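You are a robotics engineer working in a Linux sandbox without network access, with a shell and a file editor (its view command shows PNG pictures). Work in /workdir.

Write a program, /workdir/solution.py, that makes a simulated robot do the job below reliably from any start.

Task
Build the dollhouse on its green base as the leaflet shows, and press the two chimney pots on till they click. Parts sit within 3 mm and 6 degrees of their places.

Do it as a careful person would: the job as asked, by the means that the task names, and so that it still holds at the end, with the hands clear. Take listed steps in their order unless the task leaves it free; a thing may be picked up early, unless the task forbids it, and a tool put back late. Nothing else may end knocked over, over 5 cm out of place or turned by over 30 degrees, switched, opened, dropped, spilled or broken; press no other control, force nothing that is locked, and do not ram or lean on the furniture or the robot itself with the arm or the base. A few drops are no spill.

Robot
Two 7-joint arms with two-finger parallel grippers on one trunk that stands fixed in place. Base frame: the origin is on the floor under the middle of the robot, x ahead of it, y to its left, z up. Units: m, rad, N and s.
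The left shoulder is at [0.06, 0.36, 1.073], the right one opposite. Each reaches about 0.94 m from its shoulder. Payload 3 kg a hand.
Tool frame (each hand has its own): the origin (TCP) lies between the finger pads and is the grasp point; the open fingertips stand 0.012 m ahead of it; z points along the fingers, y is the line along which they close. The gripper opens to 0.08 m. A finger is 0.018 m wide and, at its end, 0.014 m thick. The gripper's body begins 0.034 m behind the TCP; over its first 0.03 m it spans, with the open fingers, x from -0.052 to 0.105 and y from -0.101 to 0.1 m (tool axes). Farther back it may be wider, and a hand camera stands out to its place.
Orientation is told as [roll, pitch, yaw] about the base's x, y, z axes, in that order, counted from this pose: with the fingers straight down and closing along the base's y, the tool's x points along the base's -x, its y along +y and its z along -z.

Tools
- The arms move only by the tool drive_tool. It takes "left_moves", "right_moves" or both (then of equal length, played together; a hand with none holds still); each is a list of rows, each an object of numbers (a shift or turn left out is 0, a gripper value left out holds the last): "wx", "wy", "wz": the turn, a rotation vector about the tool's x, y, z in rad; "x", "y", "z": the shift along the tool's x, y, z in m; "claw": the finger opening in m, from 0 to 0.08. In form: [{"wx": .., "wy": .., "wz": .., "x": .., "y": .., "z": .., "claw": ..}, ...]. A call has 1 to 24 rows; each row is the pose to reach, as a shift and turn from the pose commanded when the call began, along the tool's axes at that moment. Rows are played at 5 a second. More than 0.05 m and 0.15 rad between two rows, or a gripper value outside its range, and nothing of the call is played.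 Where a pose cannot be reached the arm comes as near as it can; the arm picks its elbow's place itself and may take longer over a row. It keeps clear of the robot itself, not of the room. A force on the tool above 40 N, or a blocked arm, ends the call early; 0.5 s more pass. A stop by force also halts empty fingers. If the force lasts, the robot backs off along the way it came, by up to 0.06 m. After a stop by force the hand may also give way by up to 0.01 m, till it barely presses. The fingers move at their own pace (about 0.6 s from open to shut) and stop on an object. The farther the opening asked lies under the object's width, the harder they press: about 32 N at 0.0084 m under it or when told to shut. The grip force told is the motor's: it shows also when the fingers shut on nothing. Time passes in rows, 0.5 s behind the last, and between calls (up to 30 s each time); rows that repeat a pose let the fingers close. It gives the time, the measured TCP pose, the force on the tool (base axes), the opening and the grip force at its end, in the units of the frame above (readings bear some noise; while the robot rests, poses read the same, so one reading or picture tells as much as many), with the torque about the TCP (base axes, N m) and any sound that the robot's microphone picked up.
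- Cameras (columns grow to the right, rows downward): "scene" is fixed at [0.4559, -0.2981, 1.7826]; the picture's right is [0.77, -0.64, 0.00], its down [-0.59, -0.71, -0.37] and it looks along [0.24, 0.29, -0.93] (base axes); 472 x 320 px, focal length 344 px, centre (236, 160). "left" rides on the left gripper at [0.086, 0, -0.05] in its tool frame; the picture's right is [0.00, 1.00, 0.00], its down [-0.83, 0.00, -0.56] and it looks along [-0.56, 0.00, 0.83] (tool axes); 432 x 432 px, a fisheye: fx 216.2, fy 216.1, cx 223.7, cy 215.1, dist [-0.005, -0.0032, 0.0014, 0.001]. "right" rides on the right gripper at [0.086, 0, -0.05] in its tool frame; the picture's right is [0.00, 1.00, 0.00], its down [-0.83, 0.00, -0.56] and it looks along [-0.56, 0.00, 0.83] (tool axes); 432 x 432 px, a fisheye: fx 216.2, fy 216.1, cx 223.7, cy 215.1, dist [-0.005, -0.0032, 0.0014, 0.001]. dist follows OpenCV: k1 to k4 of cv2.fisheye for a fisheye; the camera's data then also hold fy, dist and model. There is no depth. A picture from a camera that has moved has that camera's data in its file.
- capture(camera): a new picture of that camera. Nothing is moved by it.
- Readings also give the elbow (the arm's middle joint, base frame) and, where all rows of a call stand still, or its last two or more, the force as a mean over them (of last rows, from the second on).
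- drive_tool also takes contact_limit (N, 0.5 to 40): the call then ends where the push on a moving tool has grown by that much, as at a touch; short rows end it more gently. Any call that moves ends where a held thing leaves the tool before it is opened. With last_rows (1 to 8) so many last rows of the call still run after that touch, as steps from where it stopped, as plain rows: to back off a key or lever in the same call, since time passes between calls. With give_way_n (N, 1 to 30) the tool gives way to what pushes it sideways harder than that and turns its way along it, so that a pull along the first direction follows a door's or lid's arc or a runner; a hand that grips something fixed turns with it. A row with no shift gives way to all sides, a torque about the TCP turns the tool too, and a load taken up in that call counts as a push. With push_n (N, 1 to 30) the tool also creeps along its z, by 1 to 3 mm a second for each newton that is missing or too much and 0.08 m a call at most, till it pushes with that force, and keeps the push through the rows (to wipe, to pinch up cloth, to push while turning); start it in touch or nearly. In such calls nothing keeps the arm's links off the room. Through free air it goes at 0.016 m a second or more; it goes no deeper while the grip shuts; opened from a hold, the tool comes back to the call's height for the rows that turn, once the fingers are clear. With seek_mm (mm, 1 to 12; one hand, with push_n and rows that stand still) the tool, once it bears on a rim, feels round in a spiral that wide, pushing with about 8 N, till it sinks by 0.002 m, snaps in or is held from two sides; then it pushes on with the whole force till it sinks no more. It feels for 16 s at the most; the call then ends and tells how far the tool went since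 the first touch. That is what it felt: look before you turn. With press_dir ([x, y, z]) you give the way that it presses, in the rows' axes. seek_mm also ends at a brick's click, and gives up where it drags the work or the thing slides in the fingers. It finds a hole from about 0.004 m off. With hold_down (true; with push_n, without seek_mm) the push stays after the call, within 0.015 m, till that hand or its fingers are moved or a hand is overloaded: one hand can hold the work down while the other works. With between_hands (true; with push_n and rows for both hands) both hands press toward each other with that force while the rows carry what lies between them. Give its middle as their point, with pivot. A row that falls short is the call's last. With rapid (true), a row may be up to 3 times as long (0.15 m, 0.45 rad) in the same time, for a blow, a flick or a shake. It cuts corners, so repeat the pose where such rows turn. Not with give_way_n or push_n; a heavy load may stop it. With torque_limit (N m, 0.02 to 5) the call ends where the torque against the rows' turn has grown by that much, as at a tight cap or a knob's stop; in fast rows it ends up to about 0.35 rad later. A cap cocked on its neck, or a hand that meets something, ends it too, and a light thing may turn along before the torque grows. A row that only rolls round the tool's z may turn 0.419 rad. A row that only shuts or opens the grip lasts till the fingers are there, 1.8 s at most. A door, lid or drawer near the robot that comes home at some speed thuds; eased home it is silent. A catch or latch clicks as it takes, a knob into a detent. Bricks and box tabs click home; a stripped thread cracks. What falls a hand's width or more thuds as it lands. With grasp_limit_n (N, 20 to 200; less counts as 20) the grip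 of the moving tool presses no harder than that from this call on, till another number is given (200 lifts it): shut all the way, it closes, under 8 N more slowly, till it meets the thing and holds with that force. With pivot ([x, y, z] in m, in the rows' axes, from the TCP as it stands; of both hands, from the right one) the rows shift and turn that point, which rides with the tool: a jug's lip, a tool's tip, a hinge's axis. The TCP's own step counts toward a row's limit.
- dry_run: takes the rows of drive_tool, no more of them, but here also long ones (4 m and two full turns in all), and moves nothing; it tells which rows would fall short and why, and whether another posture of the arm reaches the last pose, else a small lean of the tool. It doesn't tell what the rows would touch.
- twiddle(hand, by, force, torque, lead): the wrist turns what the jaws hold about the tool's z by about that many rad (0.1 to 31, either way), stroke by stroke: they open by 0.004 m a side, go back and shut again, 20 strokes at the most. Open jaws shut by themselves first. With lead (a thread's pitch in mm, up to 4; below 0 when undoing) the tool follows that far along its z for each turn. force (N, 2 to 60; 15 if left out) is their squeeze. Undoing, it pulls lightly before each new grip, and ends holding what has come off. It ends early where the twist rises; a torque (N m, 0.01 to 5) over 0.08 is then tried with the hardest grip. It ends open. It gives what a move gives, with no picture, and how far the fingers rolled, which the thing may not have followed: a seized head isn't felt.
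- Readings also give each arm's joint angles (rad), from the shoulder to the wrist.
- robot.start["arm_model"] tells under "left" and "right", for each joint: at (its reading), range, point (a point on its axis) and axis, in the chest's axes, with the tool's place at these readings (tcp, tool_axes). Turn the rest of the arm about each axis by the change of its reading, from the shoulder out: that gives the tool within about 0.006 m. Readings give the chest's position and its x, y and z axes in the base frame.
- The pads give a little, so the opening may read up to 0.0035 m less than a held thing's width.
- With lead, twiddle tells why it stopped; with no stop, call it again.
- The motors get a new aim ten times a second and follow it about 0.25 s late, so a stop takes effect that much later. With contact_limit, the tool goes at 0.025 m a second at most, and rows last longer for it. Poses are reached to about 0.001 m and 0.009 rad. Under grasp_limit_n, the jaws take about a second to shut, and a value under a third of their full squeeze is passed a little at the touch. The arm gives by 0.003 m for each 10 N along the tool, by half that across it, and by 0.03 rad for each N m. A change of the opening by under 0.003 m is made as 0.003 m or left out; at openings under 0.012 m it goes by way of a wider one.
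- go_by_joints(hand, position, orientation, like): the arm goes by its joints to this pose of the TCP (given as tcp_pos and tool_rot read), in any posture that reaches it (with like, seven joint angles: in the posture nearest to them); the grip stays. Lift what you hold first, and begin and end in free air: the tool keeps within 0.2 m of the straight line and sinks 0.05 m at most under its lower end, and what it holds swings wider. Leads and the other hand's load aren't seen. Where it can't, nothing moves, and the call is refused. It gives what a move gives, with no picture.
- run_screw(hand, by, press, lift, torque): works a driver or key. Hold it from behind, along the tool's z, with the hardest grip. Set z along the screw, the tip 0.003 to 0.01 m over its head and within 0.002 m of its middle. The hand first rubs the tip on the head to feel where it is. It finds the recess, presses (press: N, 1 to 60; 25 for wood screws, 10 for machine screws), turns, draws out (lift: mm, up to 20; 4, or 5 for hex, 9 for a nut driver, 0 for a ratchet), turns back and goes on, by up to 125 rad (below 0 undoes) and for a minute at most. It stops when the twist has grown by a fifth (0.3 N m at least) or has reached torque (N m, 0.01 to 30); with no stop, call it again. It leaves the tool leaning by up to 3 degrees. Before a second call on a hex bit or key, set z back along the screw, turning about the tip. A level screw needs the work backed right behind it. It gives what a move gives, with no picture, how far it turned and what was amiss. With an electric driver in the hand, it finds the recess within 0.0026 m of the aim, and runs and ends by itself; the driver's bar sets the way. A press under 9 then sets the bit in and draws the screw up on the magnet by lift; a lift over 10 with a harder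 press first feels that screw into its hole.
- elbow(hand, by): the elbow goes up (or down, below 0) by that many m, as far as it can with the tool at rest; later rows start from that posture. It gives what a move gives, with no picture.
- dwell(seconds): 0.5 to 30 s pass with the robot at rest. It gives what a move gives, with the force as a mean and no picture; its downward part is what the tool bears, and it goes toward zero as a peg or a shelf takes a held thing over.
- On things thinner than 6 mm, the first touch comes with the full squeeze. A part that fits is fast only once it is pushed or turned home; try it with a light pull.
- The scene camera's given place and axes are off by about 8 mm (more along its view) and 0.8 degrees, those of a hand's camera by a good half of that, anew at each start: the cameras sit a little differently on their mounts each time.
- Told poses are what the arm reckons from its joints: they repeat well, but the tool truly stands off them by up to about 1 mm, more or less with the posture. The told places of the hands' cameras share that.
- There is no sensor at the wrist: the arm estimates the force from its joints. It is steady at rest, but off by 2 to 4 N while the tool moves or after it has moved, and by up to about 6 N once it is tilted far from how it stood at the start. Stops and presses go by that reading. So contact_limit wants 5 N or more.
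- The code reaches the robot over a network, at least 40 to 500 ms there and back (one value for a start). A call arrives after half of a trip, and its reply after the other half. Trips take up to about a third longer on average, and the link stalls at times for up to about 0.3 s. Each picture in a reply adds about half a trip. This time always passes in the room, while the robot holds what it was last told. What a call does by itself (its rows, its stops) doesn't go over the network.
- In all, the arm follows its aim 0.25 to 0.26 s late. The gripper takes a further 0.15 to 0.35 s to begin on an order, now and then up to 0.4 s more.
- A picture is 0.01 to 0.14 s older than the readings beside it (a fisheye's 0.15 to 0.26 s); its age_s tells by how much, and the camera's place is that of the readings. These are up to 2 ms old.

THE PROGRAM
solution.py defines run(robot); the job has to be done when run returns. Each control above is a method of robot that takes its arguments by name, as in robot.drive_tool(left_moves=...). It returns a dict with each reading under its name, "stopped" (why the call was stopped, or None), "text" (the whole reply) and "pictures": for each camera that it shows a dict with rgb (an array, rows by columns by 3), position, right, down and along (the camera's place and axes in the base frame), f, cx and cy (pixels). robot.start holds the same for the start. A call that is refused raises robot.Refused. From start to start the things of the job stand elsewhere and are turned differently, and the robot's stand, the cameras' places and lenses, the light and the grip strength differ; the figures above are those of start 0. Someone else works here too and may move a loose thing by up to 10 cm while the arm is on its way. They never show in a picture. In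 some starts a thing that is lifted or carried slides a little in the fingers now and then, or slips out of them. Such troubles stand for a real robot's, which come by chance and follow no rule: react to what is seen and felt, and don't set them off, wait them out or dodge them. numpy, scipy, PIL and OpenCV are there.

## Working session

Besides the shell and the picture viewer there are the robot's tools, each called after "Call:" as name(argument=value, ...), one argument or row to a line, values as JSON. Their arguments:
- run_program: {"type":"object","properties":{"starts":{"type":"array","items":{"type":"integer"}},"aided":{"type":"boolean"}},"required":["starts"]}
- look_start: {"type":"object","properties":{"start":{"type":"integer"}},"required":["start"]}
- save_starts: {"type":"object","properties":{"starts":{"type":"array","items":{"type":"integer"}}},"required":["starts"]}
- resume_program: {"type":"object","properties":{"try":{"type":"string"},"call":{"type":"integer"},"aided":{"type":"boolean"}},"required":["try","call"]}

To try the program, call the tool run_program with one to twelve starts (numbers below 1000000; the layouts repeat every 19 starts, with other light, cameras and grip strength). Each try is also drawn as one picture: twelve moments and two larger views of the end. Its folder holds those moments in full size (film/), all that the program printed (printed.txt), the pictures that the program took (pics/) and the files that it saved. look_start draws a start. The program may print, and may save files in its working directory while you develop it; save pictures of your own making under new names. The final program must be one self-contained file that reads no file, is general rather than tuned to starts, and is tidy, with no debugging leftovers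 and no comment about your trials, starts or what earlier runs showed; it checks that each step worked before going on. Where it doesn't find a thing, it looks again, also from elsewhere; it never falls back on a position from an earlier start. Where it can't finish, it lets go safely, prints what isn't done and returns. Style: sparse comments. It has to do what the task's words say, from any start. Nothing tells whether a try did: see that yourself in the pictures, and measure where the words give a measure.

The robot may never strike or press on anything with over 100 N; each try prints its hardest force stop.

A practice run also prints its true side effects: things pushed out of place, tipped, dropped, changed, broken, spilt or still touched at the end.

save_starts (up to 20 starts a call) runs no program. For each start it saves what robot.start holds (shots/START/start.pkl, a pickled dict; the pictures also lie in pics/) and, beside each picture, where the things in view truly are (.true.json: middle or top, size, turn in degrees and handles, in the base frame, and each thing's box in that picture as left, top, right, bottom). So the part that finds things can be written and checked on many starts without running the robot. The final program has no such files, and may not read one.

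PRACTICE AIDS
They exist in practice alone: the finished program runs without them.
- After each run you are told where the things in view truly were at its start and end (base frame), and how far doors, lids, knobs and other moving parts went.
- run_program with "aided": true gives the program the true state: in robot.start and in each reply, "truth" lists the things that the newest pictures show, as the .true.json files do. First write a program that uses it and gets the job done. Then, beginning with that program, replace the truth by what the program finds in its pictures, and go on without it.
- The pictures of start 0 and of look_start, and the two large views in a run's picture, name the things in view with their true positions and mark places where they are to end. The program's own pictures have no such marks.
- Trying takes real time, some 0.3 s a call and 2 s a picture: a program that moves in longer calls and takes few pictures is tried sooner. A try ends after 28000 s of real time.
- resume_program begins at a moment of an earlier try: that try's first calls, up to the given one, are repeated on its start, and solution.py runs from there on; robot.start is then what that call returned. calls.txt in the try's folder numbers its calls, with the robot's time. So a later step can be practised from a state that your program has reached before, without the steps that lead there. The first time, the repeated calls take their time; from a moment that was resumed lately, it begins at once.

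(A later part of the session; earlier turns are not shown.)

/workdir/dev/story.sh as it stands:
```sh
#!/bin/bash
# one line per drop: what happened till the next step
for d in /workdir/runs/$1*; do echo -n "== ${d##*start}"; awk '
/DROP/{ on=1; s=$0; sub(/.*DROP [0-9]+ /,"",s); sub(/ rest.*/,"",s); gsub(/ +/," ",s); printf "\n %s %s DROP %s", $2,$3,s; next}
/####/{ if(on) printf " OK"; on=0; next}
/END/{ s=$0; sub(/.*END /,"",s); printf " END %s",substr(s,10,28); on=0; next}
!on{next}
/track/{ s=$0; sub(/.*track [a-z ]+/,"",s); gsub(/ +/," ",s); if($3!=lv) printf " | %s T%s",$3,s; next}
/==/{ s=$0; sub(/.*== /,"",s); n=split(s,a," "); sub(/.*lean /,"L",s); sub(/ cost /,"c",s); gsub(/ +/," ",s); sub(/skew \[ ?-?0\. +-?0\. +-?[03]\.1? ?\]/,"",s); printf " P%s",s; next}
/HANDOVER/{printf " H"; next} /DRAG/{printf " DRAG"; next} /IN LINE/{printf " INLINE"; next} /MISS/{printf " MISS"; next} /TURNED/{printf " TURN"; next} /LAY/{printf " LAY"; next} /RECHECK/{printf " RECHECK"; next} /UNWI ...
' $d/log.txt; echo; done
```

Call:
run_program(
  starts=[900,901,902,903,904,905,906,907,908,909,910,911],
)

```text
start 900: the program ran to its end; ended at 515 s after 186 calls; force stops 0; side effects: house wall10 on the floor; picture: runs/029_start900/film.png
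truly, at the start (base frame, m): house base middle [0.814, -0.003, 0.729], turned -99.0 degrees; staircase middle [0.855, -0.4, 0.764], turned -89.0 degrees; door wall middle [0.849, 0.293, 0.769], turned -89.0 degrees; toy door middle [0.784, 0.394, 0.756], turned -89.0 degrees; toy window middle [0.786, 0.326, 0.746], turned -89.0 degrees; side wall middle [0.624, 0.407, 0.769], turned 16.0 degrees; inner wall middle [0.634, 0.37, 0.769], turned 16.0 degrees; side wall middle [0.645, 0.334, 0.769], turned 16.0 degrees; house floor middle [0.63, 0.041, 0.742], turned -89.0 degrees; window wall middle [0.899, 0.294, 0.769], turned -89.0 degrees; toy window middle [0.787, 0.258, 0.746], turned -89.0 degrees; toy window middle [0.788, 0.19, 0.746], turned -89.0 degrees; side wall middle [0.655, 0.297, 0.769], turned 16.0 degrees; inner wall middle [0.666, 0.261, 0.769], turned 16.0 degrees; side wall middle [0.676, 0.224, 0.769], turned 16.0 degrees; house floor middle [0.813, -0.239, 0.742], turned -90.0 degrees
truly, at the end (base frame, m): house base middle [0.768, 0.029, 0.729], turned -98.0 degrees; staircase middle [0.763, 0.003, 0.768], turned -97.0 degrees; door wall middle [0.815, 0.023, 0.773], turned -98.0 degrees; toy door middle [0.82, 0.07, 0.776], turned -98.0 degrees; toy window middle [0.786, 0.326, 0.746], turned -89.0 degrees; side wall middle [0.624, 0.406, 0.769], turned 16.0 degrees; inner wall middle [0.635, 0.37, 0.769], turned 16.0 degrees; side wall middle [0.645, 0.333, 0.769], turned 16.0 degrees; house floor middle [0.63, 0.041, 0.742], turned -89.0 degrees; window wall middle [0.899, 0.294, 0.769], turned -89.0 degrees; toy window middle [0.787, 0.258, 0.746], turned -89.0 degrees; toy window middle [0.808, -0.024, 0.786], turned -98.0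 degrees; inner wall middle [0.666, 0.26, 0.769], turned 16.0 degrees; side wall middle [0.753, -0.06, 0.773], turned -7.0 degrees; house floor middle [0.813, -0.239, 0.742], turned -90.0 degrees; house roof middle [0.651, -0.268, 0.767], turned -90.0 degrees
Stopped: the side wall is not to be found 13

start 901: the program ran to its end; ended at 1258 s after 428 calls; force stops 0; side effects: none; picture: runs/029_start901/film.png
truly, at the start (base frame, m): house base middle [0.812, -0.003, 0.729], turned -93.0 degrees; staircase middle [0.84, -0.41, 0.764], turned -99.0 degrees; door wall middle [0.839, 0.31, 0.769], turned -89.0 degrees; toy door middle [0.775, 0.412, 0.756], turned -89.0 degrees; toy window middle [0.776, 0.344, 0.746], turned -89.0 degrees; side wall middle [0.626, 0.346, 0.769], turned -1.0 degrees; inner wall middle [0.625, 0.308, 0.769], turned -1.0 degrees; side wall middle [0.625, 0.27, 0.769], turned -1.0 degrees; house floor middle [0.652, 0.003, 0.742], turned -81.0 degrees; window wall middle [0.889, 0.311, 0.769], turned -89.0 degrees; toy window middle [0.777, 0.276, 0.746], turned -89.0 degrees; toy window middle [0.778, 0.208, 0.746], turned -89.0 degrees; side wall middle [0.624, 0.232, 0.769], turned -1.0 degrees; inner wall middle [0.624, 0.194, 0.769], turned -1.0 degrees; side wall middle [0.623, 0.156, 0.769], turned -1.0 degrees; house floor middle [0.83, -0.259, 0.742], turned -95.0 degrees
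truly, at the end (base frame, m): house base middle [0.777, 0.047, 0.729], turned -85.0 degrees; staircase middle [0.778, 0.02, 0.768], turned -84.0 degrees; door wall middle [0.823, 0.051, 0.773], turned -85.0 degrees; toy window middle [0.764, 0.371, 0.746], turned -86.0 degrees; side wall middle [0.626, 0.346, 0.769], turned -1.0 degrees; inner wall middle [0.626, 0.308, 0.769], turned -1.0 degrees; side wall middle [0.625, 0.27, 0.769], turned -1.0 degrees; house floor middle [0.778, 0.047, 0.813], turned -85.0 degrees; window wall middle [0.875, 0.037, 0.734], turned 93.0 degrees; toy window middle [0.769, 0.303, 0.746], turned -86.0 degrees; side wall middle [0.766, 0.137, 0.773], turned 5.0 degrees; inner wall middle [0.774, 0.046, 0.773], turned 5.0 degrees; side wall middle [0.783, -0.044, 0.773], turned 5.0 degrees; house floor middle [0.83, -0.259, 0.742], turned -95.0 degrees; house roof middle [0.669, -0.276, 0.767], turned -95.0 degrees; chimney pot middle [0.696, -0.427, 0.732], turned -90.0 degrees
Stopped: no grasp on the window wall is in reach 10

start 902: the program ran to its end; ended at 1800 s after 697 calls; force stops 1, the hardest at 40 N; side effects: none; picture: runs/029_start902/film.png
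truly, at the start (base frame, m): house base middle [0.849, -0.018, 0.729], turned -92.0 degrees; staircase middle [0.883, -0.455, 0.764], turned -66.0 degrees; door wall middle [0.838, 0.287, 0.769], turned -101.0 degrees; toy door middle [0.796, 0.4, 0.756], turned -101.0 degrees; toy window middle [0.783, 0.333, 0.746], turned -101.0 degrees; side wall middle [0.64, 0.429, 0.769], turned -4.0 degrees; inner wall middle [0.637, 0.391, 0.769], turned -4.0 degrees; side wall middle [0.634, 0.353, 0.769], turned -4.0 degrees; house floor middle [0.628, 0.042, 0.742], turned -79.0 degrees; window wall middle [0.887, 0.277, 0.769], turned -101.0 degrees; toy window middle [0.769, 0.266, 0.746], turned -101.0 degrees; toy window middle [0.756, 0.199, 0.746], turned -101.0 degrees; side wall middle [0.631, 0.315, 0.769], turned -4.0 degrees; inner wall middle [0.628, 0.277, 0.769], turned -4.0 degrees; side wall middle [0.625, 0.24, 0.769], turned -4.0 degrees; house floor middle [0.832, -0.25, 0.742], turned -89.0 degrees
truly, at the end (base frame, m): house base middle [0.78, 0.03, 0.729], turned -97.0 degrees; staircase middle [0.775, 0.003, 0.768], turned -96.0 degrees; door wall middle [0.827, 0.025, 0.773], turned -97.0 degrees; side wall middle [0.788, 0.121, 0.852], turned -6.0 degrees; inner wall middle [0.778, 0.031, 0.852], turned 173.0 degrees; side wall middle [0.767, -0.059, 0.852], turned -7.0 degrees; house floor middle [0.782, 0.031, 0.813], turned -97.0 degrees; side wall middle [0.788, 0.121, 0.773], turned 173.0 degrees; inner wall middle [0.777, 0.031, 0.773], turned -7.0 degrees; side wall middle [0.766, -0.06, 0.773], turned -7.0 degrees; house roof middle [0.777, 0.032, 0.925], turned -97.0 degrees; chimney pot middle [0.769, -0.036, 0.966], turned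 -92.0 degrees; chimney pot middle [0.785, 0.099, 0.966], turned 67.0 degrees; wall holder middle [0.632, 0.332, 0.727], turned -94.0 degrees; board rest middle [0.68, -0.238, 0.729], turned -94.0 degrees; pram body middle [0.659, -0.653, 0.745], turned -90.0 degrees
done

start 903: the program ran to its end; ended at 1178 s after 516 calls; force stops 0; side effects: none; picture: runs/029_start903/film.png
truly, at the start (base frame, m): house base middle [0.819, -0.011, 0.729], turned -80.0 degrees; staircase middle [0.857, -0.408, 0.764], turned -77.0 degrees; door wall middle [0.832, 0.278, 0.769], turned -87.0 degrees; toy door middle [0.763, 0.376, 0.756], turned -87.0 degrees; toy window middle [0.767, 0.308, 0.746], turned -87.0 degrees; side wall middle [0.621, 0.404, 0.769], turned 0.0 degrees; inner wall middle [0.621, 0.366, 0.769], turned 0.0 degrees; side wall middle [0.621, 0.328, 0.769], turned 0.0 degrees; house floor middle [0.624, -0.034, 0.742], turned -96.0 degrees; window wall middle [0.882, 0.281, 0.769], turned -87.0 degrees; toy window middle [0.771, 0.24, 0.746], turned -87.0 degrees; toy window middle [0.775, 0.173, 0.746], turned -87.0 degrees; side wall middle [0.62, 0.29, 0.769], turned 0.0 degrees; inner wall middle [0.62, 0.252, 0.769], turned 0.0 degrees; side wall middle [0.62, 0.214, 0.769], turned 0.0 degrees; house floor middle [0.852, -0.248, 0.742], turned -89.0 degrees
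truly, at the end (base frame, m): house base middle [0.762, 0.015, 0.729], turned -97.0 degrees; staircase middle [0.757, -0.011, 0.768], turned -97.0 degrees; door wall middle [0.809, 0.01, 0.773], turned -97.0 degrees; toy door middle [0.815, 0.058, 0.776], turned -97.0 degrees; toy window middle [0.814, 0.058, 0.865], turned -97.0 degrees; side wall middle [0.77, 0.106, 0.852], turned 173.0 degrees; inner wall middle [0.759, 0.016, 0.852], turned -7.0 degrees; side wall middle [0.748, -0.074, 0.852], turned -7.0 degrees; house floor middle [0.763, 0.016, 0.812], turned -97.0 degrees; window wall middle [0.809, 0.01, 0.852], turned -97.0 degrees; toy window middle [0.803, -0.037, 0.865], turned -97.0 degrees; toy window middle [0.803, -0.037, 0.786], turned -97.0 degrees; side wall middle [0.77, 0.106, 0.773], turned -7.0 degrees; inner wall middle [0.759, 0.016, 0.773], turned -7.0 degrees; side wall middle [0.748, -0.075, 0.773], turned -6.0 degrees; house floor middle [0.763, 0.016, 0.891], turned -97.0 degrees
done

start 904: the program ran to its end; ended at 1404 s after 506 calls; force stops 0; side effects: house wall00 on the floor; picture: runs/029_start904/film.png
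truly, at the start (base frame, m): house base middle [0.839, -0.026, 0.729], turned -81.0 degrees; staircase middle [0.844, -0.451, 0.764], turned -92.0 degrees; door wall middle [0.82, 0.289, 0.769], turned -90.0 degrees; toy door middle [0.758, 0.392, 0.756], turned -90.0 degrees; toy window middle [0.758, 0.324, 0.746], turned -90.0 degrees; side wall middle [0.629, 0.414, 0.769], turned 9.0 degrees; inner wall middle [0.635, 0.376, 0.769], turned 9.0 degrees; side wall middle [0.641, 0.339, 0.769], turned 9.0 degrees; house floor middle [0.65, 0.001, 0.742], turned -96.0 degrees; window wall middle [0.87, 0.289, 0.769], turned -90.0 degrees; toy window middle [0.757, 0.256, 0.746], turned -90.0 degrees; toy window middle [0.757, 0.188, 0.746], turned -90.0 degrees; side wall middle [0.648, 0.301, 0.769], turned 9.0 degrees; inner wall middle [0.654, 0.264, 0.769], turned 9.0 degrees; side wall middle [0.66, 0.226, 0.769], turned 9.0 degrees; house floor middle [0.83, -0.278, 0.742], turned -91.0 degrees
truly, at the end (base frame, m): house base middle [0.779, 0.026, 0.729], turned -97.0 degrees; staircase middle [0.774, -0.001, 0.768], turned -96.0 degrees; door wall middle [0.826, 0.02, 0.773], turned -97.0 degrees; inner wall middle [0.635, 0.376, 0.769], turned 9.0 degrees; side wall middle [0.766, -0.065, 0.852], turned -7.0 degrees; house floor middle [0.78, 0.025, 0.812], turned -97.0 degrees; window wall middle [0.826, 0.02, 0.852], turned -97.0 degrees; side wall middle [0.787, 0.116, 0.773], turned -7.0 degrees; inner wall middle [0.776, 0.026, 0.773], turned -7.0 degrees; side wall middle [0.765, -0.064, 0.773], turned 173.0 degrees; house floor middle [0.83, -0.278, 0.742], turned -91.0 degrees; house roof middle [0.64, -0.255, 0.767], turned -91.0 degrees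; chimney pot middle [0.736, -0.342, 0.732], turned -118.0 degrees; chimney pot middle [0.749, -0.419, 0.732], turned -98.0 degrees; wall holder middle [0.645, 0.318, 0.727], turned -81.0 degrees; pram body middle [0.659, -0.653, 0.745], turned -90.0 degrees
Stopped: the side wall is not to be found 6

start 905: the program ran to its end; ended at 1142 s after 472 calls; force stops 0; side effects: house roof on the floor; picture: runs/029_start905/film.png
truly, at the start (base frame, m): house base middle [0.835, -0.024, 0.729], turned -92.0 degrees; staircase middle [0.86, -0.435, 0.764], turned -101.0 degrees; door wall middle [0.819, 0.284, 0.769], turned -88.0 degrees; toy door middle [0.752, 0.383, 0.756], turned -88.0 degrees; toy window middle [0.755, 0.315, 0.746], turned -88.0 degrees; side wall middle [0.629, 0.379, 0.769], turned 4.0 degrees; inner wall middle [0.632, 0.341, 0.769], turned 4.0 degrees; side wall middle [0.634, 0.303, 0.769], turned 4.0 degrees; house floor middle [0.663, 0.008, 0.742], turned -91.0 degrees; window wall middle [0.869, 0.285, 0.769], turned -88.0 degrees; toy window middle [0.757, 0.247, 0.746], turned -88.0 degrees; toy window middle [0.759, 0.179, 0.746], turned -88.0 degrees; side wall middle [0.637, 0.265, 0.769], turned 4.0 degrees; inner wall middle [0.64, 0.228, 0.769], turned 4.0 degrees; side wall middle [0.643, 0.19, 0.769], turned 4.0 degrees; house floor middle [0.819, -0.27, 0.742], turned -102.0 degrees
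truly, at the end (base frame, m): house base middle [0.791, 0.024, 0.729], turned -93.0 degrees; staircase middle [0.788, -0.003, 0.768], turned -92.0 degrees; door wall middle [0.838, 0.022, 0.773], turned -93.0 degrees; side wall middle [0.793, 0.115, 0.852], turned -3.0 degrees; inner wall middle [0.788, 0.024, 0.852], turned -3.0 degrees; side wall middle [0.784, -0.066, 0.852], turned -3.0 degrees; house floor middle [0.792, 0.024, 0.812], turned -93.0 degrees; window wall middle [0.838, 0.022, 0.852], turned -93.0 degrees; toy window middle [0.836, -0.026, 0.865], turned -92.0 degrees; side wall middle [0.792, 0.115, 0.773], turned -3.0 degrees; inner wall middle [0.788, 0.024, 0.773], turned -3.0 degrees; side wall middle [0.783, -0.067, 0.773], turned -3.0 degrees; house floor middle [0.793, 0.025, 0.892], turned -93.0 degrees; house roof middle [0.383, 0.154, 0.037], turned -53.0 degrees; chimney pot middle [0.754, -0.466, 0.732], turned -104.0 degrees; chimney pot middle [0.726, -0.429, 0.732], turned -92.0 degrees
Stopped: the roof is not to be found 3

start 906: the program ran to its end; ended at 848 s after 317 calls; force stops 0; side effects: none; picture: runs/029_start906/film.png
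truly, at the start (base frame, m): house base middle [0.82, -0.013, 0.729], turned -89.0 degrees; staircase middle [0.847, -0.428, 0.764], turned -94.0 degrees; door wall middle [0.862, 0.289, 0.769], turned -86.0 degrees; toy door middle [0.793, 0.387, 0.756], turned -86.0 degrees; toy window middle [0.797, 0.319, 0.746], turned -86.0 degrees; side wall middle [0.615, 0.368, 0.769], turned 4.0 degrees; inner wall middle [0.618, 0.33, 0.769], turned 4.0 degrees; side wall middle [0.62, 0.292, 0.769], turned 4.0 degrees; house floor middle [0.648, 0.016, 0.742], turned -95.0 degrees; window wall middle [0.912, 0.292, 0.769], turned -86.0 degrees; toy window middle [0.801, 0.251, 0.746], turned -86.0 degrees; toy window middle [0.806, 0.183, 0.746], turned -86.0 degrees; side wall middle [0.622, 0.255, 0.769], turned 4.0 degrees; inner wall middle [0.625, 0.217, 0.769], turned 4.0 degrees; side wall middle [0.627, 0.179, 0.769], turned 4.0 degrees; house floor middle [0.779, -0.273, 0.742], turned -85.0 degrees
truly, at the end (base frame, m): house base middle [0.776, 0.027, 0.729], turned -96.0 degrees; staircase middle [0.771, 0.001, 0.768], turned -95.0 degrees; door wall middle [0.822, 0.022, 0.773], turned -96.0 degrees; toy window middle [0.827, 0.07, 0.865], turned -96.0 degrees; side wall middle [0.615, 0.368, 0.769], turned 3.0 degrees; inner wall middle [0.618, 0.33, 0.769], turned 3.0 degrees; side wall middle [0.62, 0.292, 0.769], turned 3.0 degrees; house floor middle [0.777, 0.028, 0.812], turned -96.0 degrees; window wall middle [0.823, 0.023, 0.852], turned -96.0 degrees; toy window middle [0.782, 0.035, 0.839], turned -4.0 degrees; side wall middle [0.782, 0.118, 0.773], turned -6.0 degrees; inner wall middle [0.772, 0.028, 0.773], turned -6.0 degrees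; side wall middle [0.763, -0.063, 0.773], turned -6.0 degrees; house floor middle [0.779, -0.273, 0.742], turned -85.0 degrees; house roof middle [0.631, -0.268, 0.767], turned -93.0 degrees; chimney pot middle [0.705, -0.444, 0.732], turned -77.0 degrees
Stopped: the window is not to be found 8

start 907: the program ran to its end; ended at 1704 s after 664 calls; force stops 0; side effects: none; picture: runs/029_start907/film.png
truly, at the start (base frame, m): house base middle [0.835, -0.022, 0.729], turned -81.0 degrees; staircase middle [0.86, -0.437, 0.764], turned -98.0 degrees; door wall middle [0.852, 0.28, 0.769], turned -78.0 degrees; toy door middle [0.769, 0.367, 0.756], turned -78.0 degrees; toy window middle [0.784, 0.3, 0.746], turned -78.0 degrees; side wall middle [0.659, 0.422, 0.769], turned -11.0 degrees; inner wall middle [0.652, 0.384, 0.769], turned -11.0 degrees; side wall middle [0.644, 0.347, 0.769], turned -11.0 degrees; house floor middle [0.644, 0.089, 0.742], turned -93.0 degrees; window wall middle [0.901, 0.291, 0.769], turned -78.0 degrees; toy window middle [0.798, 0.234, 0.746], turned -78.0 degrees; toy window middle [0.812, 0.167, 0.746], turned -78.0 degrees; side wall middle [0.637, 0.31, 0.769], turned -11.0 degrees; inner wall middle [0.629, 0.273, 0.769], turned -11.0 degrees; side wall middle [0.622, 0.236, 0.769], turned -11.0 degrees; house floor middle [0.846, -0.264, 0.742], turned -80.0 degrees
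truly, at the end (base frame, m): house base middle [0.772, 0.012, 0.729], turned -103.0 degrees; door wall middle [0.818, 0.002, 0.773], turned -103.0 degrees; side wall middle [0.79, 0.102, 0.852], turned -13.0 degrees; inner wall middle [0.769, 0.014, 0.852], turned -14.0 degrees; side wall middle [0.748, -0.075, 0.852], turned -13.0 degrees; house floor middle [0.773, 0.012, 0.812], turned -103.0 degrees; side wall middle [0.79, 0.102, 0.773], turned -13.0 degrees; inner wall middle [0.77, 0.013, 0.773], turned -13.0 degrees; side wall middle [0.749, -0.076, 0.773], turned -13.0 degrees; house floor middle [0.773, 0.013, 0.891], turned -103.0 degrees; house roof middle [0.769, 0.014, 0.925], turned -104.0 degrees; chimney pot middle [0.753, -0.052, 0.966], turned 100.0 degrees; chimney pot middle [0.785, 0.08, 0.966], turned 121.0 degrees; wall holder middle [0.64, 0.327, 0.727], turned -102.0 degrees; board rest middle [0.651, -0.261, 0.729], turned -82.0 degrees; pram body middle [0.659, -0.653, 0.745], turned -90.0 degrees
done

start 908: the program ran to its end; ended at 1988 s after 704 calls; force stops 0; side effects: none; picture: runs/029_start908/film.png
truly, at the start (base frame, m): house base middle [0.806, -0.026, 0.729], turned -83.0 degrees; staircase middle [0.865, -0.42, 0.764], turned -82.0 degrees; door wall middle [0.862, 0.302, 0.769], turned -92.0 degrees; toy door middle [0.804, 0.407, 0.756], turned -92.0 degrees; toy window middle [0.801, 0.339, 0.746], turned -92.0 degrees; side wall middle [0.623, 0.399, 0.769], turned 25.0 degrees; inner wall middle [0.639, 0.365, 0.769], turned 25.0 degrees; side wall middle [0.655, 0.331, 0.769], turned 25.0 degrees; house floor middle [0.634, -0.029, 0.742], turned -88.0 degrees; window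 wall middle [0.912, 0.3, 0.769], turned -92.0 degrees; toy window middle [0.798, 0.271, 0.746], turned -92.0 degrees; toy window middle [0.795, 0.203, 0.746], turned -92.0 degrees; side wall middle [0.671, 0.296, 0.769], turned 25.0 degrees; inner wall middle [0.687, 0.262, 0.769], turned 25.0 degrees; side wall middle [0.703, 0.227, 0.769], turned 25.0 degrees; house floor middle [0.834, -0.27, 0.742], turned -87.0 degrees
truly, at the end (base frame, m): house base middle [0.757, 0.042, 0.729], turned -89.0 degrees; staircase middle [0.756, 0.016, 0.768], turned -89.0 degrees; door wall middle [0.804, 0.044, 0.773], turned -89.0 degrees; toy window middle [0.804, 0.092, 0.865], turned -89.0 degrees; side wall middle [0.753, 0.134, 0.852], turned 1.0 degrees; inner wall middle [0.755, 0.043, 0.852], turned 1.0 degrees; side wall middle [0.756, -0.048, 0.852], turned 1.0 degrees; house floor middle [0.758, 0.043, 0.812], turned -89.0 degrees; window wall middle [0.804, 0.043, 0.852], turned -89.0 degrees; toy window middle [0.805, -0.004, 0.865], turned 91.0 degrees; side wall middle [0.753, 0.134, 0.773], turned 1.0 degrees; inner wall middle [0.754, 0.043, 0.773], turned 1.0 degrees; side wall middle [0.755, -0.048, 0.773], turned 1.0 degrees; house floor middle [0.759, 0.043, 0.891], turned -89.0 degrees; house roof middle [0.755, 0.042, 0.925], turned -89.0 degrees; chimney pot middle [0.756, -0.026, 0.966], turned 98.0 degrees
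done

start 909: the program ran to its end; ended at 1784 s after 569 calls; force stops 1, the hardest at 40 N; side effects: none; picture: runs/029_start909/film.png
truly, at the start (base frame, m): house base middle [0.828, 0.007, 0.729], turned -92.0 degrees; staircase middle [0.88, -0.465, 0.764], turned -80.0 degrees; door wall middle [0.835, 0.292, 0.769], turned -96.0 degrees; toy door middle [0.783, 0.4, 0.756], turned -96.0 degrees; toy window middle [0.776, 0.332, 0.746], turned -96.0 degrees; side wall middle [0.648, 0.387, 0.769], turned 0.0 degrees; inner wall middle [0.648, 0.349, 0.769], turned 0.0 degrees; side wall middle [0.648, 0.311, 0.769], turned 0.0 degrees; house floor middle [0.683, -0.036, 0.742], turned -90.0 degrees; window wall middle [0.884, 0.287, 0.769], turned -96.0 degrees; toy window middle [0.769, 0.264, 0.746], turned -96.0 degrees; toy window middle [0.762, 0.197, 0.746], turned -96.0 degrees; side wall middle [0.647, 0.273, 0.769], turned 0.0 degrees; inner wall middle [0.647, 0.235, 0.769], turned 0.0 degrees; side wall middle [0.647, 0.197, 0.769], turned 0.0 degrees; house floor middle [0.811, -0.262, 0.742], turned -98.0 degrees
truly, at the end (base frame, m): house base middle [0.81, 0.031, 0.729], turned -93.0 degrees; staircase middle [0.807, 0.004, 0.768], turned -92.0 degrees; door wall middle [0.857, 0.029, 0.773], turned -92.0 degrees; toy window middle [0.86, 0.078, 0.865], turned -93.0 degrees; side wall middle [0.623, 0.422, 0.724], turned -5.0 degrees; inner wall middle [0.653, 0.281, 0.769], turned 5.0 degrees; side wall middle [0.803, -0.059, 0.852], turned -2.0 degrees; house floor middle [0.811, 0.031, 0.812], turned -93.0 degrees; window wall middle [0.857, 0.029, 0.852], turned -93.0 degrees; toy window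 middle [0.855, -0.018, 0.865], turned -93.0 degrees; side wall middle [0.811, 0.122, 0.773], turned -2.0 degrees; inner wall middle [0.808, 0.031, 0.773], turned -2.0 degrees; side wall middle [0.803, -0.06, 0.773], turned 178.0 degrees; house floor middle [0.811, -0.262, 0.742], turned -98.0 degrees; house roof middle [0.644, -0.281, 0.767], turned -97.0 degrees; chimney pot middle [0.685, -0.421, 0.732], turned -74.0 degrees
Stopped: the side wall could not be set 6

start 910: the program ran to its end; ended at 1849 s after 609 calls; force stops 0; side effects: house wall11 on the floor; picture: runs/029_start910/film.png
truly, at the start (base frame, m): house base middle [0.813, -0.033, 0.729], turned -86.0 degrees; staircase middle [0.842, -0.424, 0.764], turned -103.0 degrees; door wall middle [0.84, 0.301, 0.769], turned -90.0 degrees; toy door middle [0.777, 0.403, 0.756], turned -90.0 degrees; toy window middle [0.777, 0.335, 0.746], turned -90.0 degrees; side wall middle [0.644, 0.418, 0.769], turned -4.0 degrees; inner wall middle [0.642, 0.38, 0.769], turned -4.0 degrees; side wall middle [0.639, 0.342, 0.769], turned -4.0 degrees; house floor middle [0.633, 0.066, 0.742], turned -70.0 degrees; window wall middle [0.89, 0.301, 0.769], turned -90.0 degrees; toy window middle [0.777, 0.267, 0.746], turned -90.0 degrees; toy window middle [0.778, 0.199, 0.746], turned -90.0 degrees; side wall middle [0.637, 0.304, 0.769], turned -4.0 degrees; inner wall middle [0.634, 0.266, 0.769], turned -4.0 degrees; side wall middle [0.632, 0.228, 0.769], turned -4.0 degrees; house floor middle [0.814, -0.27, 0.742], turned -93.0 degrees
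truly, at the end (base frame, m): house base middle [0.787, 0.043, 0.729], turned -90.0 degrees; staircase middle [0.786, 0.017, 0.768], turned -91.0 degrees; door wall middle [0.834, 0.043, 0.773], turned -90.0 degrees; toy door middle [0.835, 0.092, 0.776], turned -90.0 degrees; toy window middle [0.777, 0.335, 0.746], turned -90.0 degrees; side wall middle [0.699, -0.001, 0.78], turned -40.0 degrees; inner wall middle [0.708, -0.019, 0.769], turned -19.0 degrees; side wall middle [0.785, 0.134, 0.773], turned 180.0 degrees; house floor middle [0.635, 0.063, 0.743], turned -71.0 degrees; window wall middle [0.89, 0.301, 0.769], turned -90.0 degrees; toy window middle [0.777, 0.267, 0.746], turned -90.0 degrees; toy window middle [0.834, -0.005, 0.786], turned -90.0 degrees; side wall middle [0.608, -0.083, 0.724], turned -7.0 degrees; inner wall middle [0.478, -0.427, 0.004], turned -91.0 degrees; side wall middle [0.788, -0.101, 0.733], turned -1.0 degrees; house floor middle [0.813, -0.27, 0.742], turned -93.0 degrees
Stopped: the inner wall is not to be found 12

start 911: the program ran to its end; ended at 1750 s after 614 calls; force stops 0; side effects: none; picture: runs/029_start911/film.png
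truly, at the start (base frame, m): house base middle [0.822, -0.02, 0.729], turned -77.0 degrees; staircase middle [0.835, -0.459, 0.764], turned -82.0 degrees; door wall middle [0.855, 0.285, 0.769], turned -74.0 degrees; toy door middle [0.766, 0.365, 0.756], turned -74.0 degrees; toy window middle [0.785, 0.3, 0.746], turned -74.0 degrees; side wall middle [0.644, 0.424, 0.769], turned -4.0 degrees; inner wall middle [0.641, 0.386, 0.769], turned -4.0 degrees; side wall middle [0.639, 0.348, 0.769], turned -4.0 degrees; house floor middle [0.645, -0.018, 0.742], turned -79.0 degrees; window wall middle [0.903, 0.3, 0.769], turned -74.0 degrees; toy window middle [0.804, 0.235, 0.746], turned -74.0 degrees; toy window middle [0.823, 0.17, 0.746], turned -74.0 degrees; side wall middle [0.637, 0.31, 0.769], turned -4.0 degrees; inner wall middle [0.634, 0.273, 0.769], turned -4.0 degrees; side wall middle [0.632, 0.235, 0.769], turned -4.0 degrees; house floor middle [0.835, -0.265, 0.742], turned -84.0 degrees
truly, at the end (base frame, m): house base middle [0.8, 0.008, 0.729], turned -94.0 degrees; staircase middle [0.796, -0.019, 0.768], turned -94.0 degrees; door wall middle [0.847, 0.004, 0.773], turned -94.0 degrees; toy window middle [0.785, 0.3, 0.746], turned -73.0 degrees; side wall middle [0.644, 0.423, 0.769], turned -4.0 degrees; inner wall middle [0.642, 0.385, 0.769], turned -4.0 degrees; side wall middle [0.639, 0.347, 0.769], turned -4.0 degrees; house floor middle [0.8, 0.008, 0.812], turned -94.0 degrees; window wall middle [0.903, 0.299, 0.769], turned -73.0 degrees; toy window middle [0.804, 0.235, 0.746], turned -73.0 degrees; side wall middle [0.803, 0.099, 0.773], turned -4.0 degrees; inner wall middle [0.797, 0.008, 0.773], turned -4.0 degrees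; side wall middle [0.79, -0.083, 0.773], turned -4.0 degrees; house floor middle [0.835, -0.265, 0.742], turned -84.0 degrees; house roof middle [0.645, -0.264, 0.767], turned -88.0 degrees; chimney pot middle [0.63, -0.423, 0.732], turned -71.0 degrees
Stopped: no grasp on the inner wall is in reach 10
```

```bash
cd /workdir/dev; bash story.sh 029
```

```text
== 900
 c141 v46 DROP side wall hand [0.735 0.17 0.916] | v50 T0.00 [0.644 0.327 0.773] up [ 0.18 -0.9 -0.39] | v54 T0.00 [ 0.754 -0.063 0.767] up [-0.01 0.02 -1. ] | v58 T0.41 [ 0.548 -0.2 0.766] up [-0.23 0.13 -0.96] | v62 T0.26 [0.766 0.476 0.77 ] up [ 0.42 -0.16 0.89] END the side wall is not to be f
== 901
 c66 v23 DROP door wall hand [0.842 0.31 0.894] | v27 T0.74 [0.808 0.31 0.757] up [-0.01 0.83 0.56] PL4c26.3 w59  H H OK
 c239 v76 DROP floor hand [0.727 0.075 0.877] | v80 T0.81 [0.657 0.065 0.743] up [-0. 0.01 1. ] PL5c3.6 w36  OK
 c290 v92 DROP window wall hand [0.866 0.204 0.918] | v96 T0.77 [0.931 0.236 0.733] up [-0. -0.97 -0.24] DRAG | v100 T0.81 [0.92 0.268 0.735] up [ 0.01 0.96 -0.29] DRAG | v104 T0.80 [0.913 0.29 0.735] up [ 0.01 0.95 -0.3 ] DRAG | v108 T0.80 [0.914 0.306 0.735] up [ 0.01 0.96 -0.29] PL28c38.1 w59  H H UNW | v128 T0.71 [0.877 0.038 0.734] up [0.01 0.96 0.27] RECHECK END no grasp on the window wall 
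== 902
 c169 v55 DROP door hand [0.796 0.399 0.888] | v59 T0.78 [0.796 0.4 0.756] up [-0. -0. 1.] PL15c5.6 w44  OK
 c209 v67 DROP window hand [ 0.822 -0.022 0.881] | v71 T0.66 [ 0.821 -0.023 0.816] up [0.73 0.01 0.69] PL62c13.0 w15  TURN PL31c27.5 w15  H SLID H OK
 c309 v99 DROP side wall hand [0.623 0.316 0.882] | v103 T0.80 [0.631 0.315 0.769] up [ 0.01 -0. 1. ] PL15c0.3 w8 skew [ 0.8 -0. -3. ] OK
 c428 v136 DROP window hand [ 0.822 -0.023 0.969] | v140 T0.66 [ 0.82 -0.022 0.895] up [0.68 0.01 0.74] PL62c12.4 w15  H OK
 c527 v166 DROP inner wall hand [0.664 0.301 0.894] | v170 T0.80 [0.886 0.289 0.779] up [-0. 1. -0.] PL55c7.4 w8 skew [ 1.8 -0. -2.6] OK
 c604 v190 DROP chimney pot hand [ 0.734 -0.426 0.764] | v194 T0.83 [ 0.734 -0.426 0.733] up [-0. 0. 1.] PL25c1.9 w16  RECHECK OK
== 903
 c117 v37 DROP side wall hand [0.65 0.126 0.913] | v41 T0.83 [0.648 0.115 0.723] up [-1. -0.01 0.02] PL30c35.4 w70  H UNW H OK
 c331 v100 DROP side wall hand [0.613 0.4 0.882] | v104 T0.80 [0.621 0.408 0.769] up [ 0.2 -0. 0.98] PL19c0.3 w8 skew [ 0.8 -0. -3. ] OK
 c435 v133 DROP chimney pot hand [ 0.75 -0.309 0.844] | v137 T0.84 [ 0.75 -0.307 0.733] up [-0. 0.01 1. ] PL20c0.9 w16 skew [ 0.3 -0. -0.7] OK
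 c477 v144 DROP chimney pot hand [ 0.704 -0.333 0.842] | v148 T0.84 [ 0.697 -0.375 0.734] up [-0. -0.03 1. ] PL5c0.6 w16 skew [-0.2 0. 1.8]
== 904
 c84 v28 DROP door hand [0.787 0.261 0.888] | v32 T0.72 [0.784 0.277 0.766] up [-0. -0. 1.] PL15c4.7 w44  OK
 c150 v49 DROP side wall hand [0.652 0.224 0.881] | v53 T0.82 [0.66 0.226 0.768] up [0. 0. 1.] PL15c0.4 w8 skew [ 0.8 -0. -3. ] OK
 c261 v82 DROP window wall hand [0.871 0.289 0.91 ] | v86 T0.79 [0.87 0.288 0.768] up [ 0. -0. 1.] PL20c0.6 w59  OK
 c315 v98 DROP window hand [0.785 0.128 0.97 ] | v102 T0.82 [0.802 0.142 0.743] up [-0.02 0.99 0.12] PL22c30.5 w44  TURN PL22c33.5 w44  H H SLID TURN H TURN H H OK
 c452 v137 DROP side wall hand [0.716 0.234 0.924] | v141 T0.32 [0.801 0.439 0.754] up [ 0.65 -0.75 0.07] | v145 T0.39 [0.701 0.456 0.753] up [0.35 0.04 0.94] | v149 T0.46 [ 0.564 -0.148 0.784] up [-0.37 0.15 0.91] | v153 T0.18 [0.725 0.486 0.786] up [-0.15 0.19 0.97] END the side wall is not to be f
== 905
 c91 v31 DROP door hand [0.796 0.225 0.889] | v35 T0.72 [0.798 0.221 0.767] up [0. 0. 1.] PL18c5.3 w44  OK
 c242 v80 DROP floor hand [ 0.754 -0.002 0.852] | v84 T0.80 [0.785 0.04 0.816] up [-0.04 0.08 1. ] PL18c30.1 w36  s OK
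 c429 v138 DROP roof hand [ 0.706 -0.034 0.991] | v142 T0.29 [ 0.91 -0.189 0.922] up [ 0.29 -0.29 0.91] | v146 T0.14 [0.799 0.018 0.915] up [ 0.18 -0.16 0.97] | v150 T0.23 [ 0.901 -0.336 0.852] up [ 0.75 -0.67 -0.01] | v154 T0.13 [0.795 0.019 0.928] up [-0.22 0.02 0.98] END the roof is not to be found'
== 906
 c257 v82 DROP window hand [ 0.819 -0.026 0.969] | v86 T0.71 [0.783 0.007 0.821] up [ 0.05 -0.92 0.39] DRAG | v90 T0.52 [0.782 0.034 0.838] up [ 1. -0.01 -0. ] | v94 T0.54 [0.782 0.034 0.838] up [ 1. -0.02 -0.01] | v98 T0.30 [0.781 0.023 0.817] up [-0.04 0.8 0.6 ] | v102 T0.44 [0.782 0.034 0.841] up [0.01 0.06 1. ] END the window is not to be foun
== 907
 c41 v15 DROP staircase hand [ 0.856 -0.437 0.858] | v19 T0.75 [ 0.93 -0.43 0.734] up [ 1. 0.06 -0.06] PL30c28.3 w63 skew [ 0. -0. -0.3] MISS | v25 T0.79 [ 0.936 -0.422 0.734] up [ 1. 0.06 -0.06] PL41c46.0 w63 skew [ 0.2 0. -0.2] MISS | v31 T0.75 [ 0.938 -0.372 0.733] up [ 1. -0.02 0.01] DRAG | v35 T0.76 [ 0.927 -0.389 0.733] up [ 1. 0.01 -0. ] DRAG | v39 T0.77 [ 0.916 -0.383 0.732] up [ 1. 0. -0.] PL17c47.6 w39 skew [0.3 0. 0. ] H SLID SLID SLID H H SLID SLID H SLID SLID OK
 c203 v63 DROP door wall hand [0.854 0.282 0.88 ] | v67 T0.77 [0.852 0.281 0.768] up [-0. 0. 1.] PL25c1.6 w59  OK
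 c514 v158 DROP chimney pot hand [ 0.771 -0.304 0.845] | v162 T0.80 [ 0.808 -0.244 0.73 ] up [ 0.79 -0.62 -0.02] PL0c28.8 w16  s s MISS | v168 T0.75 [ 0.808 -0.244 0.73 ] up [ 0.95 -0.29 0.09] PL0c48.9 w16  s s MISS | v174 T0.78 [ 0.808 -0.244 0.729] up [ 0.72 -0.69 0.08] DRAG | v178 T0.80 [ 0.805 -0.265 0.73 ] up [ 1. -0.03 -0.04] PL15c12.0 w16  H SLID RECHECK OK
== 908
 c41 v15 DROP staircase hand [ 0.828 -0.051 0.882] | v19 T0.66 [ 0.812 -0.037 0.751] up [ 1. -0. -0.01] PL15c15.7 w63  H OK
 c107 v36 DROP window hand [0.737 0.092 0.859] | v40 T0.79 [0.766 0.101 0.746] up [-0. 1. 0.03] PL15c29.1 w44  H TURN H SLID H SLID H UNW SLID SLID PL15c0.4 SLID OK
 c237 v74 DROP door hand [0.804 0.092 0.902] | v78 T0.59 [0.803 0.086 0.829] up [ 0.22 -0.02 0.97] PL16c3.5 w44  OK
 c418 v130 DROP window hand [0.799 0.225 0.956] | v134 T0.80 [0.837 0.235 0.742] up [ 0. -1. 0.04] PL15c18.2 w44  TURN PL15c29.6 w44  H H UNW OK
 c526 v163 DROP side wall hand [0.746 0.134 0.995] | v167 T0.68 [0.754 0.134 0.852] up [-0.01 0. 1. ] INLINE OK
 c557 v174 DROP inner wall hand [0.632 0.358 0.894] | v178 T0.76 [0.624 0.358 0.739] up [ 1. -0. 0.01] PL30c15.7 w32  H OK
== 909
 c157 v53 DROP side wall hand [0.615 0.197 0.88 ] | v57 T0.82 [0.652 0.198 0.776] up [-0. -0. 1.] PL25c1.8 w8 skew [ 1.3 -0. -2.8] RECHECK OK
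 c352 v115 DROP side wall hand [0.639 0.388 0.881] | v119 T0.82 [0.604 0.388 0.737] up [1. 0. 0.01] PL18c23.5 w70 skew [ 0.2 -0. 0.2] s s MISS | v125 T0.76 [0.606 0.389 0.737] up [-1. -0.01 -0. ] PL18c44.0 w70 skew [-0.2 0. 0.2] s s MISS | v131 T0.77 [0.607 0.388 0.737] up [-1. -0.01 -0. ] DRAG | v135 T0.80 [0.609 0.406 0.736] up [-0.96 0.07 -0.28] DRAG | v139 T0.81 [0.613 0.423 0.732] up [-0.97 0. -0.26] DRAG | v143 T0.82 [0.603 0.408 0.734] up [ 0.96 -0.02 -0.28] PL15c24.1 w70 skew [-0.2 -0. 0.2] s MISS | v149 T0.81 [0.607 0.424 0.731] up [ 0.98 0.01 -0.21] PL2c41.8 w70 skew [0.2 0. 0.2] s s MISS | v155 T0.80 [0.606 0.426 0.731] up [-0.98 -0. -0.21] DRAG | v159 T0.83 [0.616 0.409 0.732] up [-0.97 -0. -0.24] DRAG | v163 T0.83 [0.616 0.388 0.734] up [ 0.96 0. -0.28] PL31c28.5 w70 skew [-0.2 -0. 0.2] s MISS | v169 T0.78 [0.623 0.422 0.723] up [ 1. 0. -0.01] PL0c38.3 w70 skew [0. 0. 0.3] s s MISS | v175 T0.78 [0.622 0.422 0.723] up [-1. -0. -0.] PL0c67.7 w70 skew [ 0. -0. 0.3] s s MISS | v181 T0.78 [0.623 0.422 0.723] up [-1. -0. -0.01] PL0c107.7 w70 skew [ 0. -0. 0.3] s s MISS | v187 T0.77 [0.623 0.422 0.723] up [ 1. 0. -0.] END the side wall could not be s
== 910
 c41 v15 DROP staircase hand [ 0.837 -0.126 0.883] | v19 T0.73 [ 0.819 -0.167 0.759] up [-0.96 -0. 0.28] PL14c29.5 w63  LAY s
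 c59 v21 DROP staircase hand [ 0.819 -0.14 0.852] | v25 T0.73 [ 0.819 -0.158 0.756] up [-0.98 0. 0.21] PL19c30.0 w39  H H OK
 c175 v55 DROP window hand [0.794 0.14 0.89 ] | v59 T0.70 [0.792 0.085 0.759] up [ 0. -0.02 -1. ] PL27c8.7 w44  TURN PL15c10.3 w44  H SLID UNW OK
 c259 v80 DROP side wall hand [0.629 0.305 0.912] | v84 T0.75 [0.621 0.282 0.769] up [0.59 0.01 0.81] PL55c25.6 w8  MISS | v90 T0.70 [0.622 0.301 0.754] up [-0.9 -0.01 0.43] PL5c7.2 w8  OK END the inner wall is not to be 
== 911
 c40 v15 DROP staircase hand [ 0.838 -0.045 0.875] | v19 T0.70 [ 0.846 -0.091 0.75 ] up [-1. 0.01 -0. ] PL15c30.7 w39  H H OK
 c123 v39 DROP window hand [0.765 0.057 0.791] | v43 T0.84 [0.812 0.047 0.744] up [-0.03 -1. 0.02] PL15c29.7 w44  H TURN H H UNW PL25c3.0 OK
 c235 v72 DROP door hand [0.832 0.057 0.908] | v76 T0.70 [0.786 0.032 0.744] up [0. 1. 0.02] PL31c40.7 w64 skew [ 0.2 -0. -0.2] MISS | v82 T0.74 [0.816 0.043 0.75 ] up [ 0.15 -0.98 0.09] PL41c80.9 w64 skew [ 0.2 -0. -0.2] H SLID SLID s s SLID H SLID SLID SLID H H OK
 c442 v133 DROP side wall hand [ 0.756 -0.08 0.908] | v137 T0.80 [ 0.768 -0.08 0.78 ] up [ 0. -0. 1.] PL30c1.8 w8  RECHECK OK
 c536 v162 DROP floor hand [0.747 0.039 0.888] | v166 T0.84 [0.684 0.057 0.742] up [ 0.16 -0.02 0.99] PL21c2.5 w58  s END no grasp on the inner wall i
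```

```bash
cd /workdir/runs; grep -v "guess\|  dry" 029_start910/log.txt | awk '/c259 /{on=1} on' | cut -c1-200 | head -90
```

```text
  736 c259 v80   STOP stopped in row 4 (left hand): the held thing left the tool [-0.8  0.7 -1.1]
  736 c259 v80 DROP 17 side wall hand [0.629 0.305 0.912] rest [0.636 0.304 0.768]
  755 c268 v84   root short rack 0.64/1014 [-0.5 0.1 0.2|0 1 0]
  755 c268 v84   near inner wall 0.20/264 0.56 [0.4 -0.2 1.2|-4 236 0]
  755 c268 v84   KNOCKED inner wall
  755 c268 v84   track side wall 0.75 [0.621 0.282 0.769] up [0.59 0.01 0.81]
  755 c268 v84   root short rack 0.80/748 [-0.1 0.1 -0.0|-0 0 1]
  755 c268 v84 
  755 c268 v84 == side wall left lean 55 cost 25.6 w8 skew [0. 0. 0.]
  790 c269 v84   JOINTS left [-0.401, 0.274, 0.698, 2.473, -2.044, 0.806, 1.726]
  790 c270 v85 see side wall 0.69/110 [-1.3 1.3 0.1|1 0 3]
  795 c273 v86 see side wall 0.21/78 [-0.4 1.6 1.7|-5 8 -1]
  797 c274 v86   grip 0.0 [-0.4 -1.2 -0.7|1 4 -0]
  797 c274 v86   MISS True [0.4 1.2 0.7|-1 -4 0]
  823 c285 v90   root short rack 0.65/882 [0.1 0.2 -0.1|-1 2 2]
  823 c285 v90   near side wall 0.50/323 0.77 [-0.1 0.1 0.8|-1 -83 -13]
  823 c285 v90   KNOCKED side wall
  823 c285 v90   track side wall 0.70 [0.622 0.301 0.754] up [-0.9  -0.01  0.43]
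  823 c285 v90   root short rack 0.80/546 [0.3 -0.0 0.3|0 -3 -1]
  823 c285 v90 == side wall left lean 5 cost 7.2 w8 skew [-0.  -0.  -3.1]
  857 c287 v91 see side wall 0.83/97 [-0.7 0.1 -0.5|2 -3 0]
  861 c290 v92 see side wall 0.80/126 [-0.1 0.4 -0.3|-2 1 -1]
  863 c291 v92   grip 8.0 [-0.6 -0.2 -0.2|-4 -2 0]
  873 c295 v93 see base 0.69/330 [0.1 -0.6 0.2|-2 -1 -1] held 0.68/91 [-1.4 0.4 -0.9|2 -4 2]
  882 c299 v94 see base 0.57/359 [0.4 -0.1 -0.5|-1 -1 2] held 0.59/61 [-1.7 0.6 -0.9|0 -4 3]
  882 c299 v94   off [-0.1 -0.5 11.6|-6 -2 -10]
  885 c301 v95 see base 0.58/350 [-0.0 -0.1 0.1|-0 0 -1] held 0.62/60 [-2.0 0.4 -1.1|0 -3 3]
  885 c301 v95   off [-0.1 -0.6 11.0|-1 3 1]
  888 c302 v95   height 0.8 [-2.  -0.3  4.6]
  892 c305 v96 see base 0.64/457 [-0.1 0.3 0.1|2 -1 0]
  892 c305 v96   check 0.73 [0.0 0.9 0.5|6 -1 1]
  892 c305 v96 #### step 6 cpu 305
  892 c305 v96 == inner wall left lean 20 cost 0.7 w8 skew [-0.  0.  0.]
  896 c307 v97 see inner wall 0.73/101 [0.1 0.5 -0.6|4 -5 5]
  900 c310 v98 see inner wall 0.77/119 [-0.0 0.4 0.8|3 -2 -5]
  902 c311 v98   grip 7.7 [-0.2 -0.2 -1.0|-6 -1 6]
  902 c311 v98   WAY OUT [ 5. -9.  0.]
  909 c314 v99 see base 0.41/351 [-0.3 0.3 0.4|5 1 5] held 0.63/80 [-0.6 0.4 -1.0|-0 -2 1]
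  938 c324 v103 find base [(0.27, 0.21), (0.38, 0.21), (0.38, 0.21), (0.15, 0.17)]
  968 c334 v107 find base [(0.31, 0.22), (0.47, 0.22), (0.47, 0.22), (0.15, 0.18)]
  993 c343 v111 find base [(0.32, 0.18), (0.69, 0.18), (0.3, 0.17), (0.51, 0.15)]
  993 c343 v111   found base moved by [ 0. -0.]
 1007 c346 v112 see base 0.54/346 [-0.7 -0.2 -0.7|-1 0 -6] held 0.68/80 [-0.2 0.4 -1.2|0 -1 2]
 1014 c348 v112   STOP stopped in row 14 (left hand): touch [-1.  -0.7  2. ]
 1016 c349 v112   STOP stopped in row 3 (left hand): touch [-1.   1.2  2.7]
 1016 c349 v112   TOUCH on the way down
 1018 c351 v113 see base 0.54/351 [0.1 0.3 0.8|-0 -0 -1] held 0.70/80 [-0.1 0.5 -0.9|1 -4 2]
 1025 c353 v113   STOP stopped in row 14 (left hand): touch [-1.5  1.8  2.3]
 1026 c354 v113   STOP stopped in row 3 (left hand): touch [0.  1.2 2.3]
 1026 c354 v113   TOUCH on the way down
 1028 c356 v114 see base 0.54/350 [0.1 0.2 -0.1|1 -0 1] held 0.69/80 [-0.0 0.5 -1.0|0 -6 3]
 1035 c358 v114   STOP stopped in row 14 (left hand): touch [-0.3  1.3  1.5]
 1036 c359 v114   STOP stopped in row 3 (left hand): touch [-1.3  1.   1.8]
 1036 c359 v114   TOUCH on the way down
 1036 c359 v114   LAY DOWN [ 0.653 -0.006  0.816] [ 0.    0.26 -0.96]
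 1046 c361 v114   STOP stopped in row 17 (left hand): touch [-1.3  0.2  2.4]
 1047 c362 v114   STOP stopped in row 3 (left hand): touch [-1.5  1.5  1.8]
 1072 c373 v118   root floor 0.53/714 [1.1 -2.2 -0.1|1 -0 2]
 1072 c373 v118   root base 0.48/1378 [-0.3 -0.2 -0.4|4 3 2]
 1072 c373 v118   near staircase 0.54/316 0.55 [-0.3 3.4 -2.2|57 7 30]
 1072 c373 v118   near side wall 0.16/202 0.30 [16.8 14.8 1.3|88 -52 95]
 1072 c373 v118   track inner wall 0.76 [0.6   0.004 0.75 ] up [ 1.    0.   -0.01]
 1072 c373 v118    flat 0.76 0.76 0.6 [-0.    0.01  0.  ]
 1072 c373 v118   root floor 0.61/590 [1.2 -2.2 -0.1|1 -0 2]
 1125 c384 v122   root floor 0.47/537 [0.0 0.5 0.5|-1 -0 0]
 1125 c384 v122   root base 0.52/1447 [-0.5 -0.4 -0.3|-1 1 -0]
 1125 c384 v122   near staircase 0.47/263 0.51 [0.1 2.6 -1.4|45 -9 9]
 1125 c384 v122   near side wall 0.19/276 0.25 [0.2 -3.1 -8.6|-103 277 36]
 1150 c385 v122   UNWIND [-2.033, 0.695, 1.984, 2.522, -0.735, 1.079, -2.08]
 1154 c387 v122   BY JOINTS 0.6 [-1.262, 0.862, 1.778, 1.96, -0.846, 1.47, -1.456]
 1158 c389 v122 == inner wall right lean 0 cost 7.5 w32 skew [0. 0. 0.]
 1163 c391 v123 see inner wall 0.76/163 [-0.0 -1.1 -0.5|-1 -0 -0]
 1168 c393 v123   STOP stopped in row 15 (right hand): touch [ 1.  -0.3  2.6]
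 1169 c395 v124 see inner wall 0.41/169 [0.1 -1.5 2.4|57 0 -1]
 1172 c396 v124   grip 31.1 [-0.3 -0.2 2.0|-2 2 1]
 1173 c397 v124   HANDOVER to left cost 0.7 [ 0.    -0.016  0.061] [ 0.    0.26 -0.97]
 1182 c400 v125 see inner wall 0.75/154 [-1.2 0.1 -0.8|18 48 -68] held 0.50/151 [1.3 -0.0 -3.0|6 -11 -6]
 1190 c402 v126 see inner wall 0.78/82 [-0.0 -0.2 -0.3|-1 -0 -11] held 0.77/82 [1.8 0.2 -3.7|7 -18 -0]
 1196 c404 v127 see inner wall 0.70/119 [-0.2 -0.1 0.0|-1 1 -2] held 0.70/119 [1.8 -0.2 -3.7|3 -19 2]
 1201 c405 v127   grip 8.0 [0.6 0.4 0.0|-2 -7 3]
 1205 c408 v128   given held 0.81/161 [1.4 0.6 -0.6|-1 -9 -0]
 1219 c412 v129 see base 0.56/334 [-0.7 -0.0 -1.0|-0 -0 0] held 0.70/81 [1.1 0.5 -0.2|0 -9 2]
 1227 c414 v129   STOP stopped in row 14 (left hand): touch [-0.9  1.   1.8]
 1228 c415 v129   STOP stopped in row 3 (left hand): touch [-1.3  0.7  2.1]
 1228 c415 v129   TOUCH on the way down
 1230 c417 v130 see base 0.56/337 [0.2 -0.6 0.6|-1 0 -2] held 0.69/81 [0.5 0.4 -0.3|0 -9 2]
 1237 c419 v130   STOP stopped in row 14 (left hand): touch [-0.9  1.   1.1]
 1238 c420 v130   STOP stopped in row 3 (left hand): touch [-1.7  1.7  2.7]
 1238 c420 v130   TOUCH on the way down
 1241 c422 v131 see base 0.56/336 [0.2 0.1 -0.2|0 -1 2] held 0.70/81 [0.6 0.4 0.1|0 -10 2]
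```

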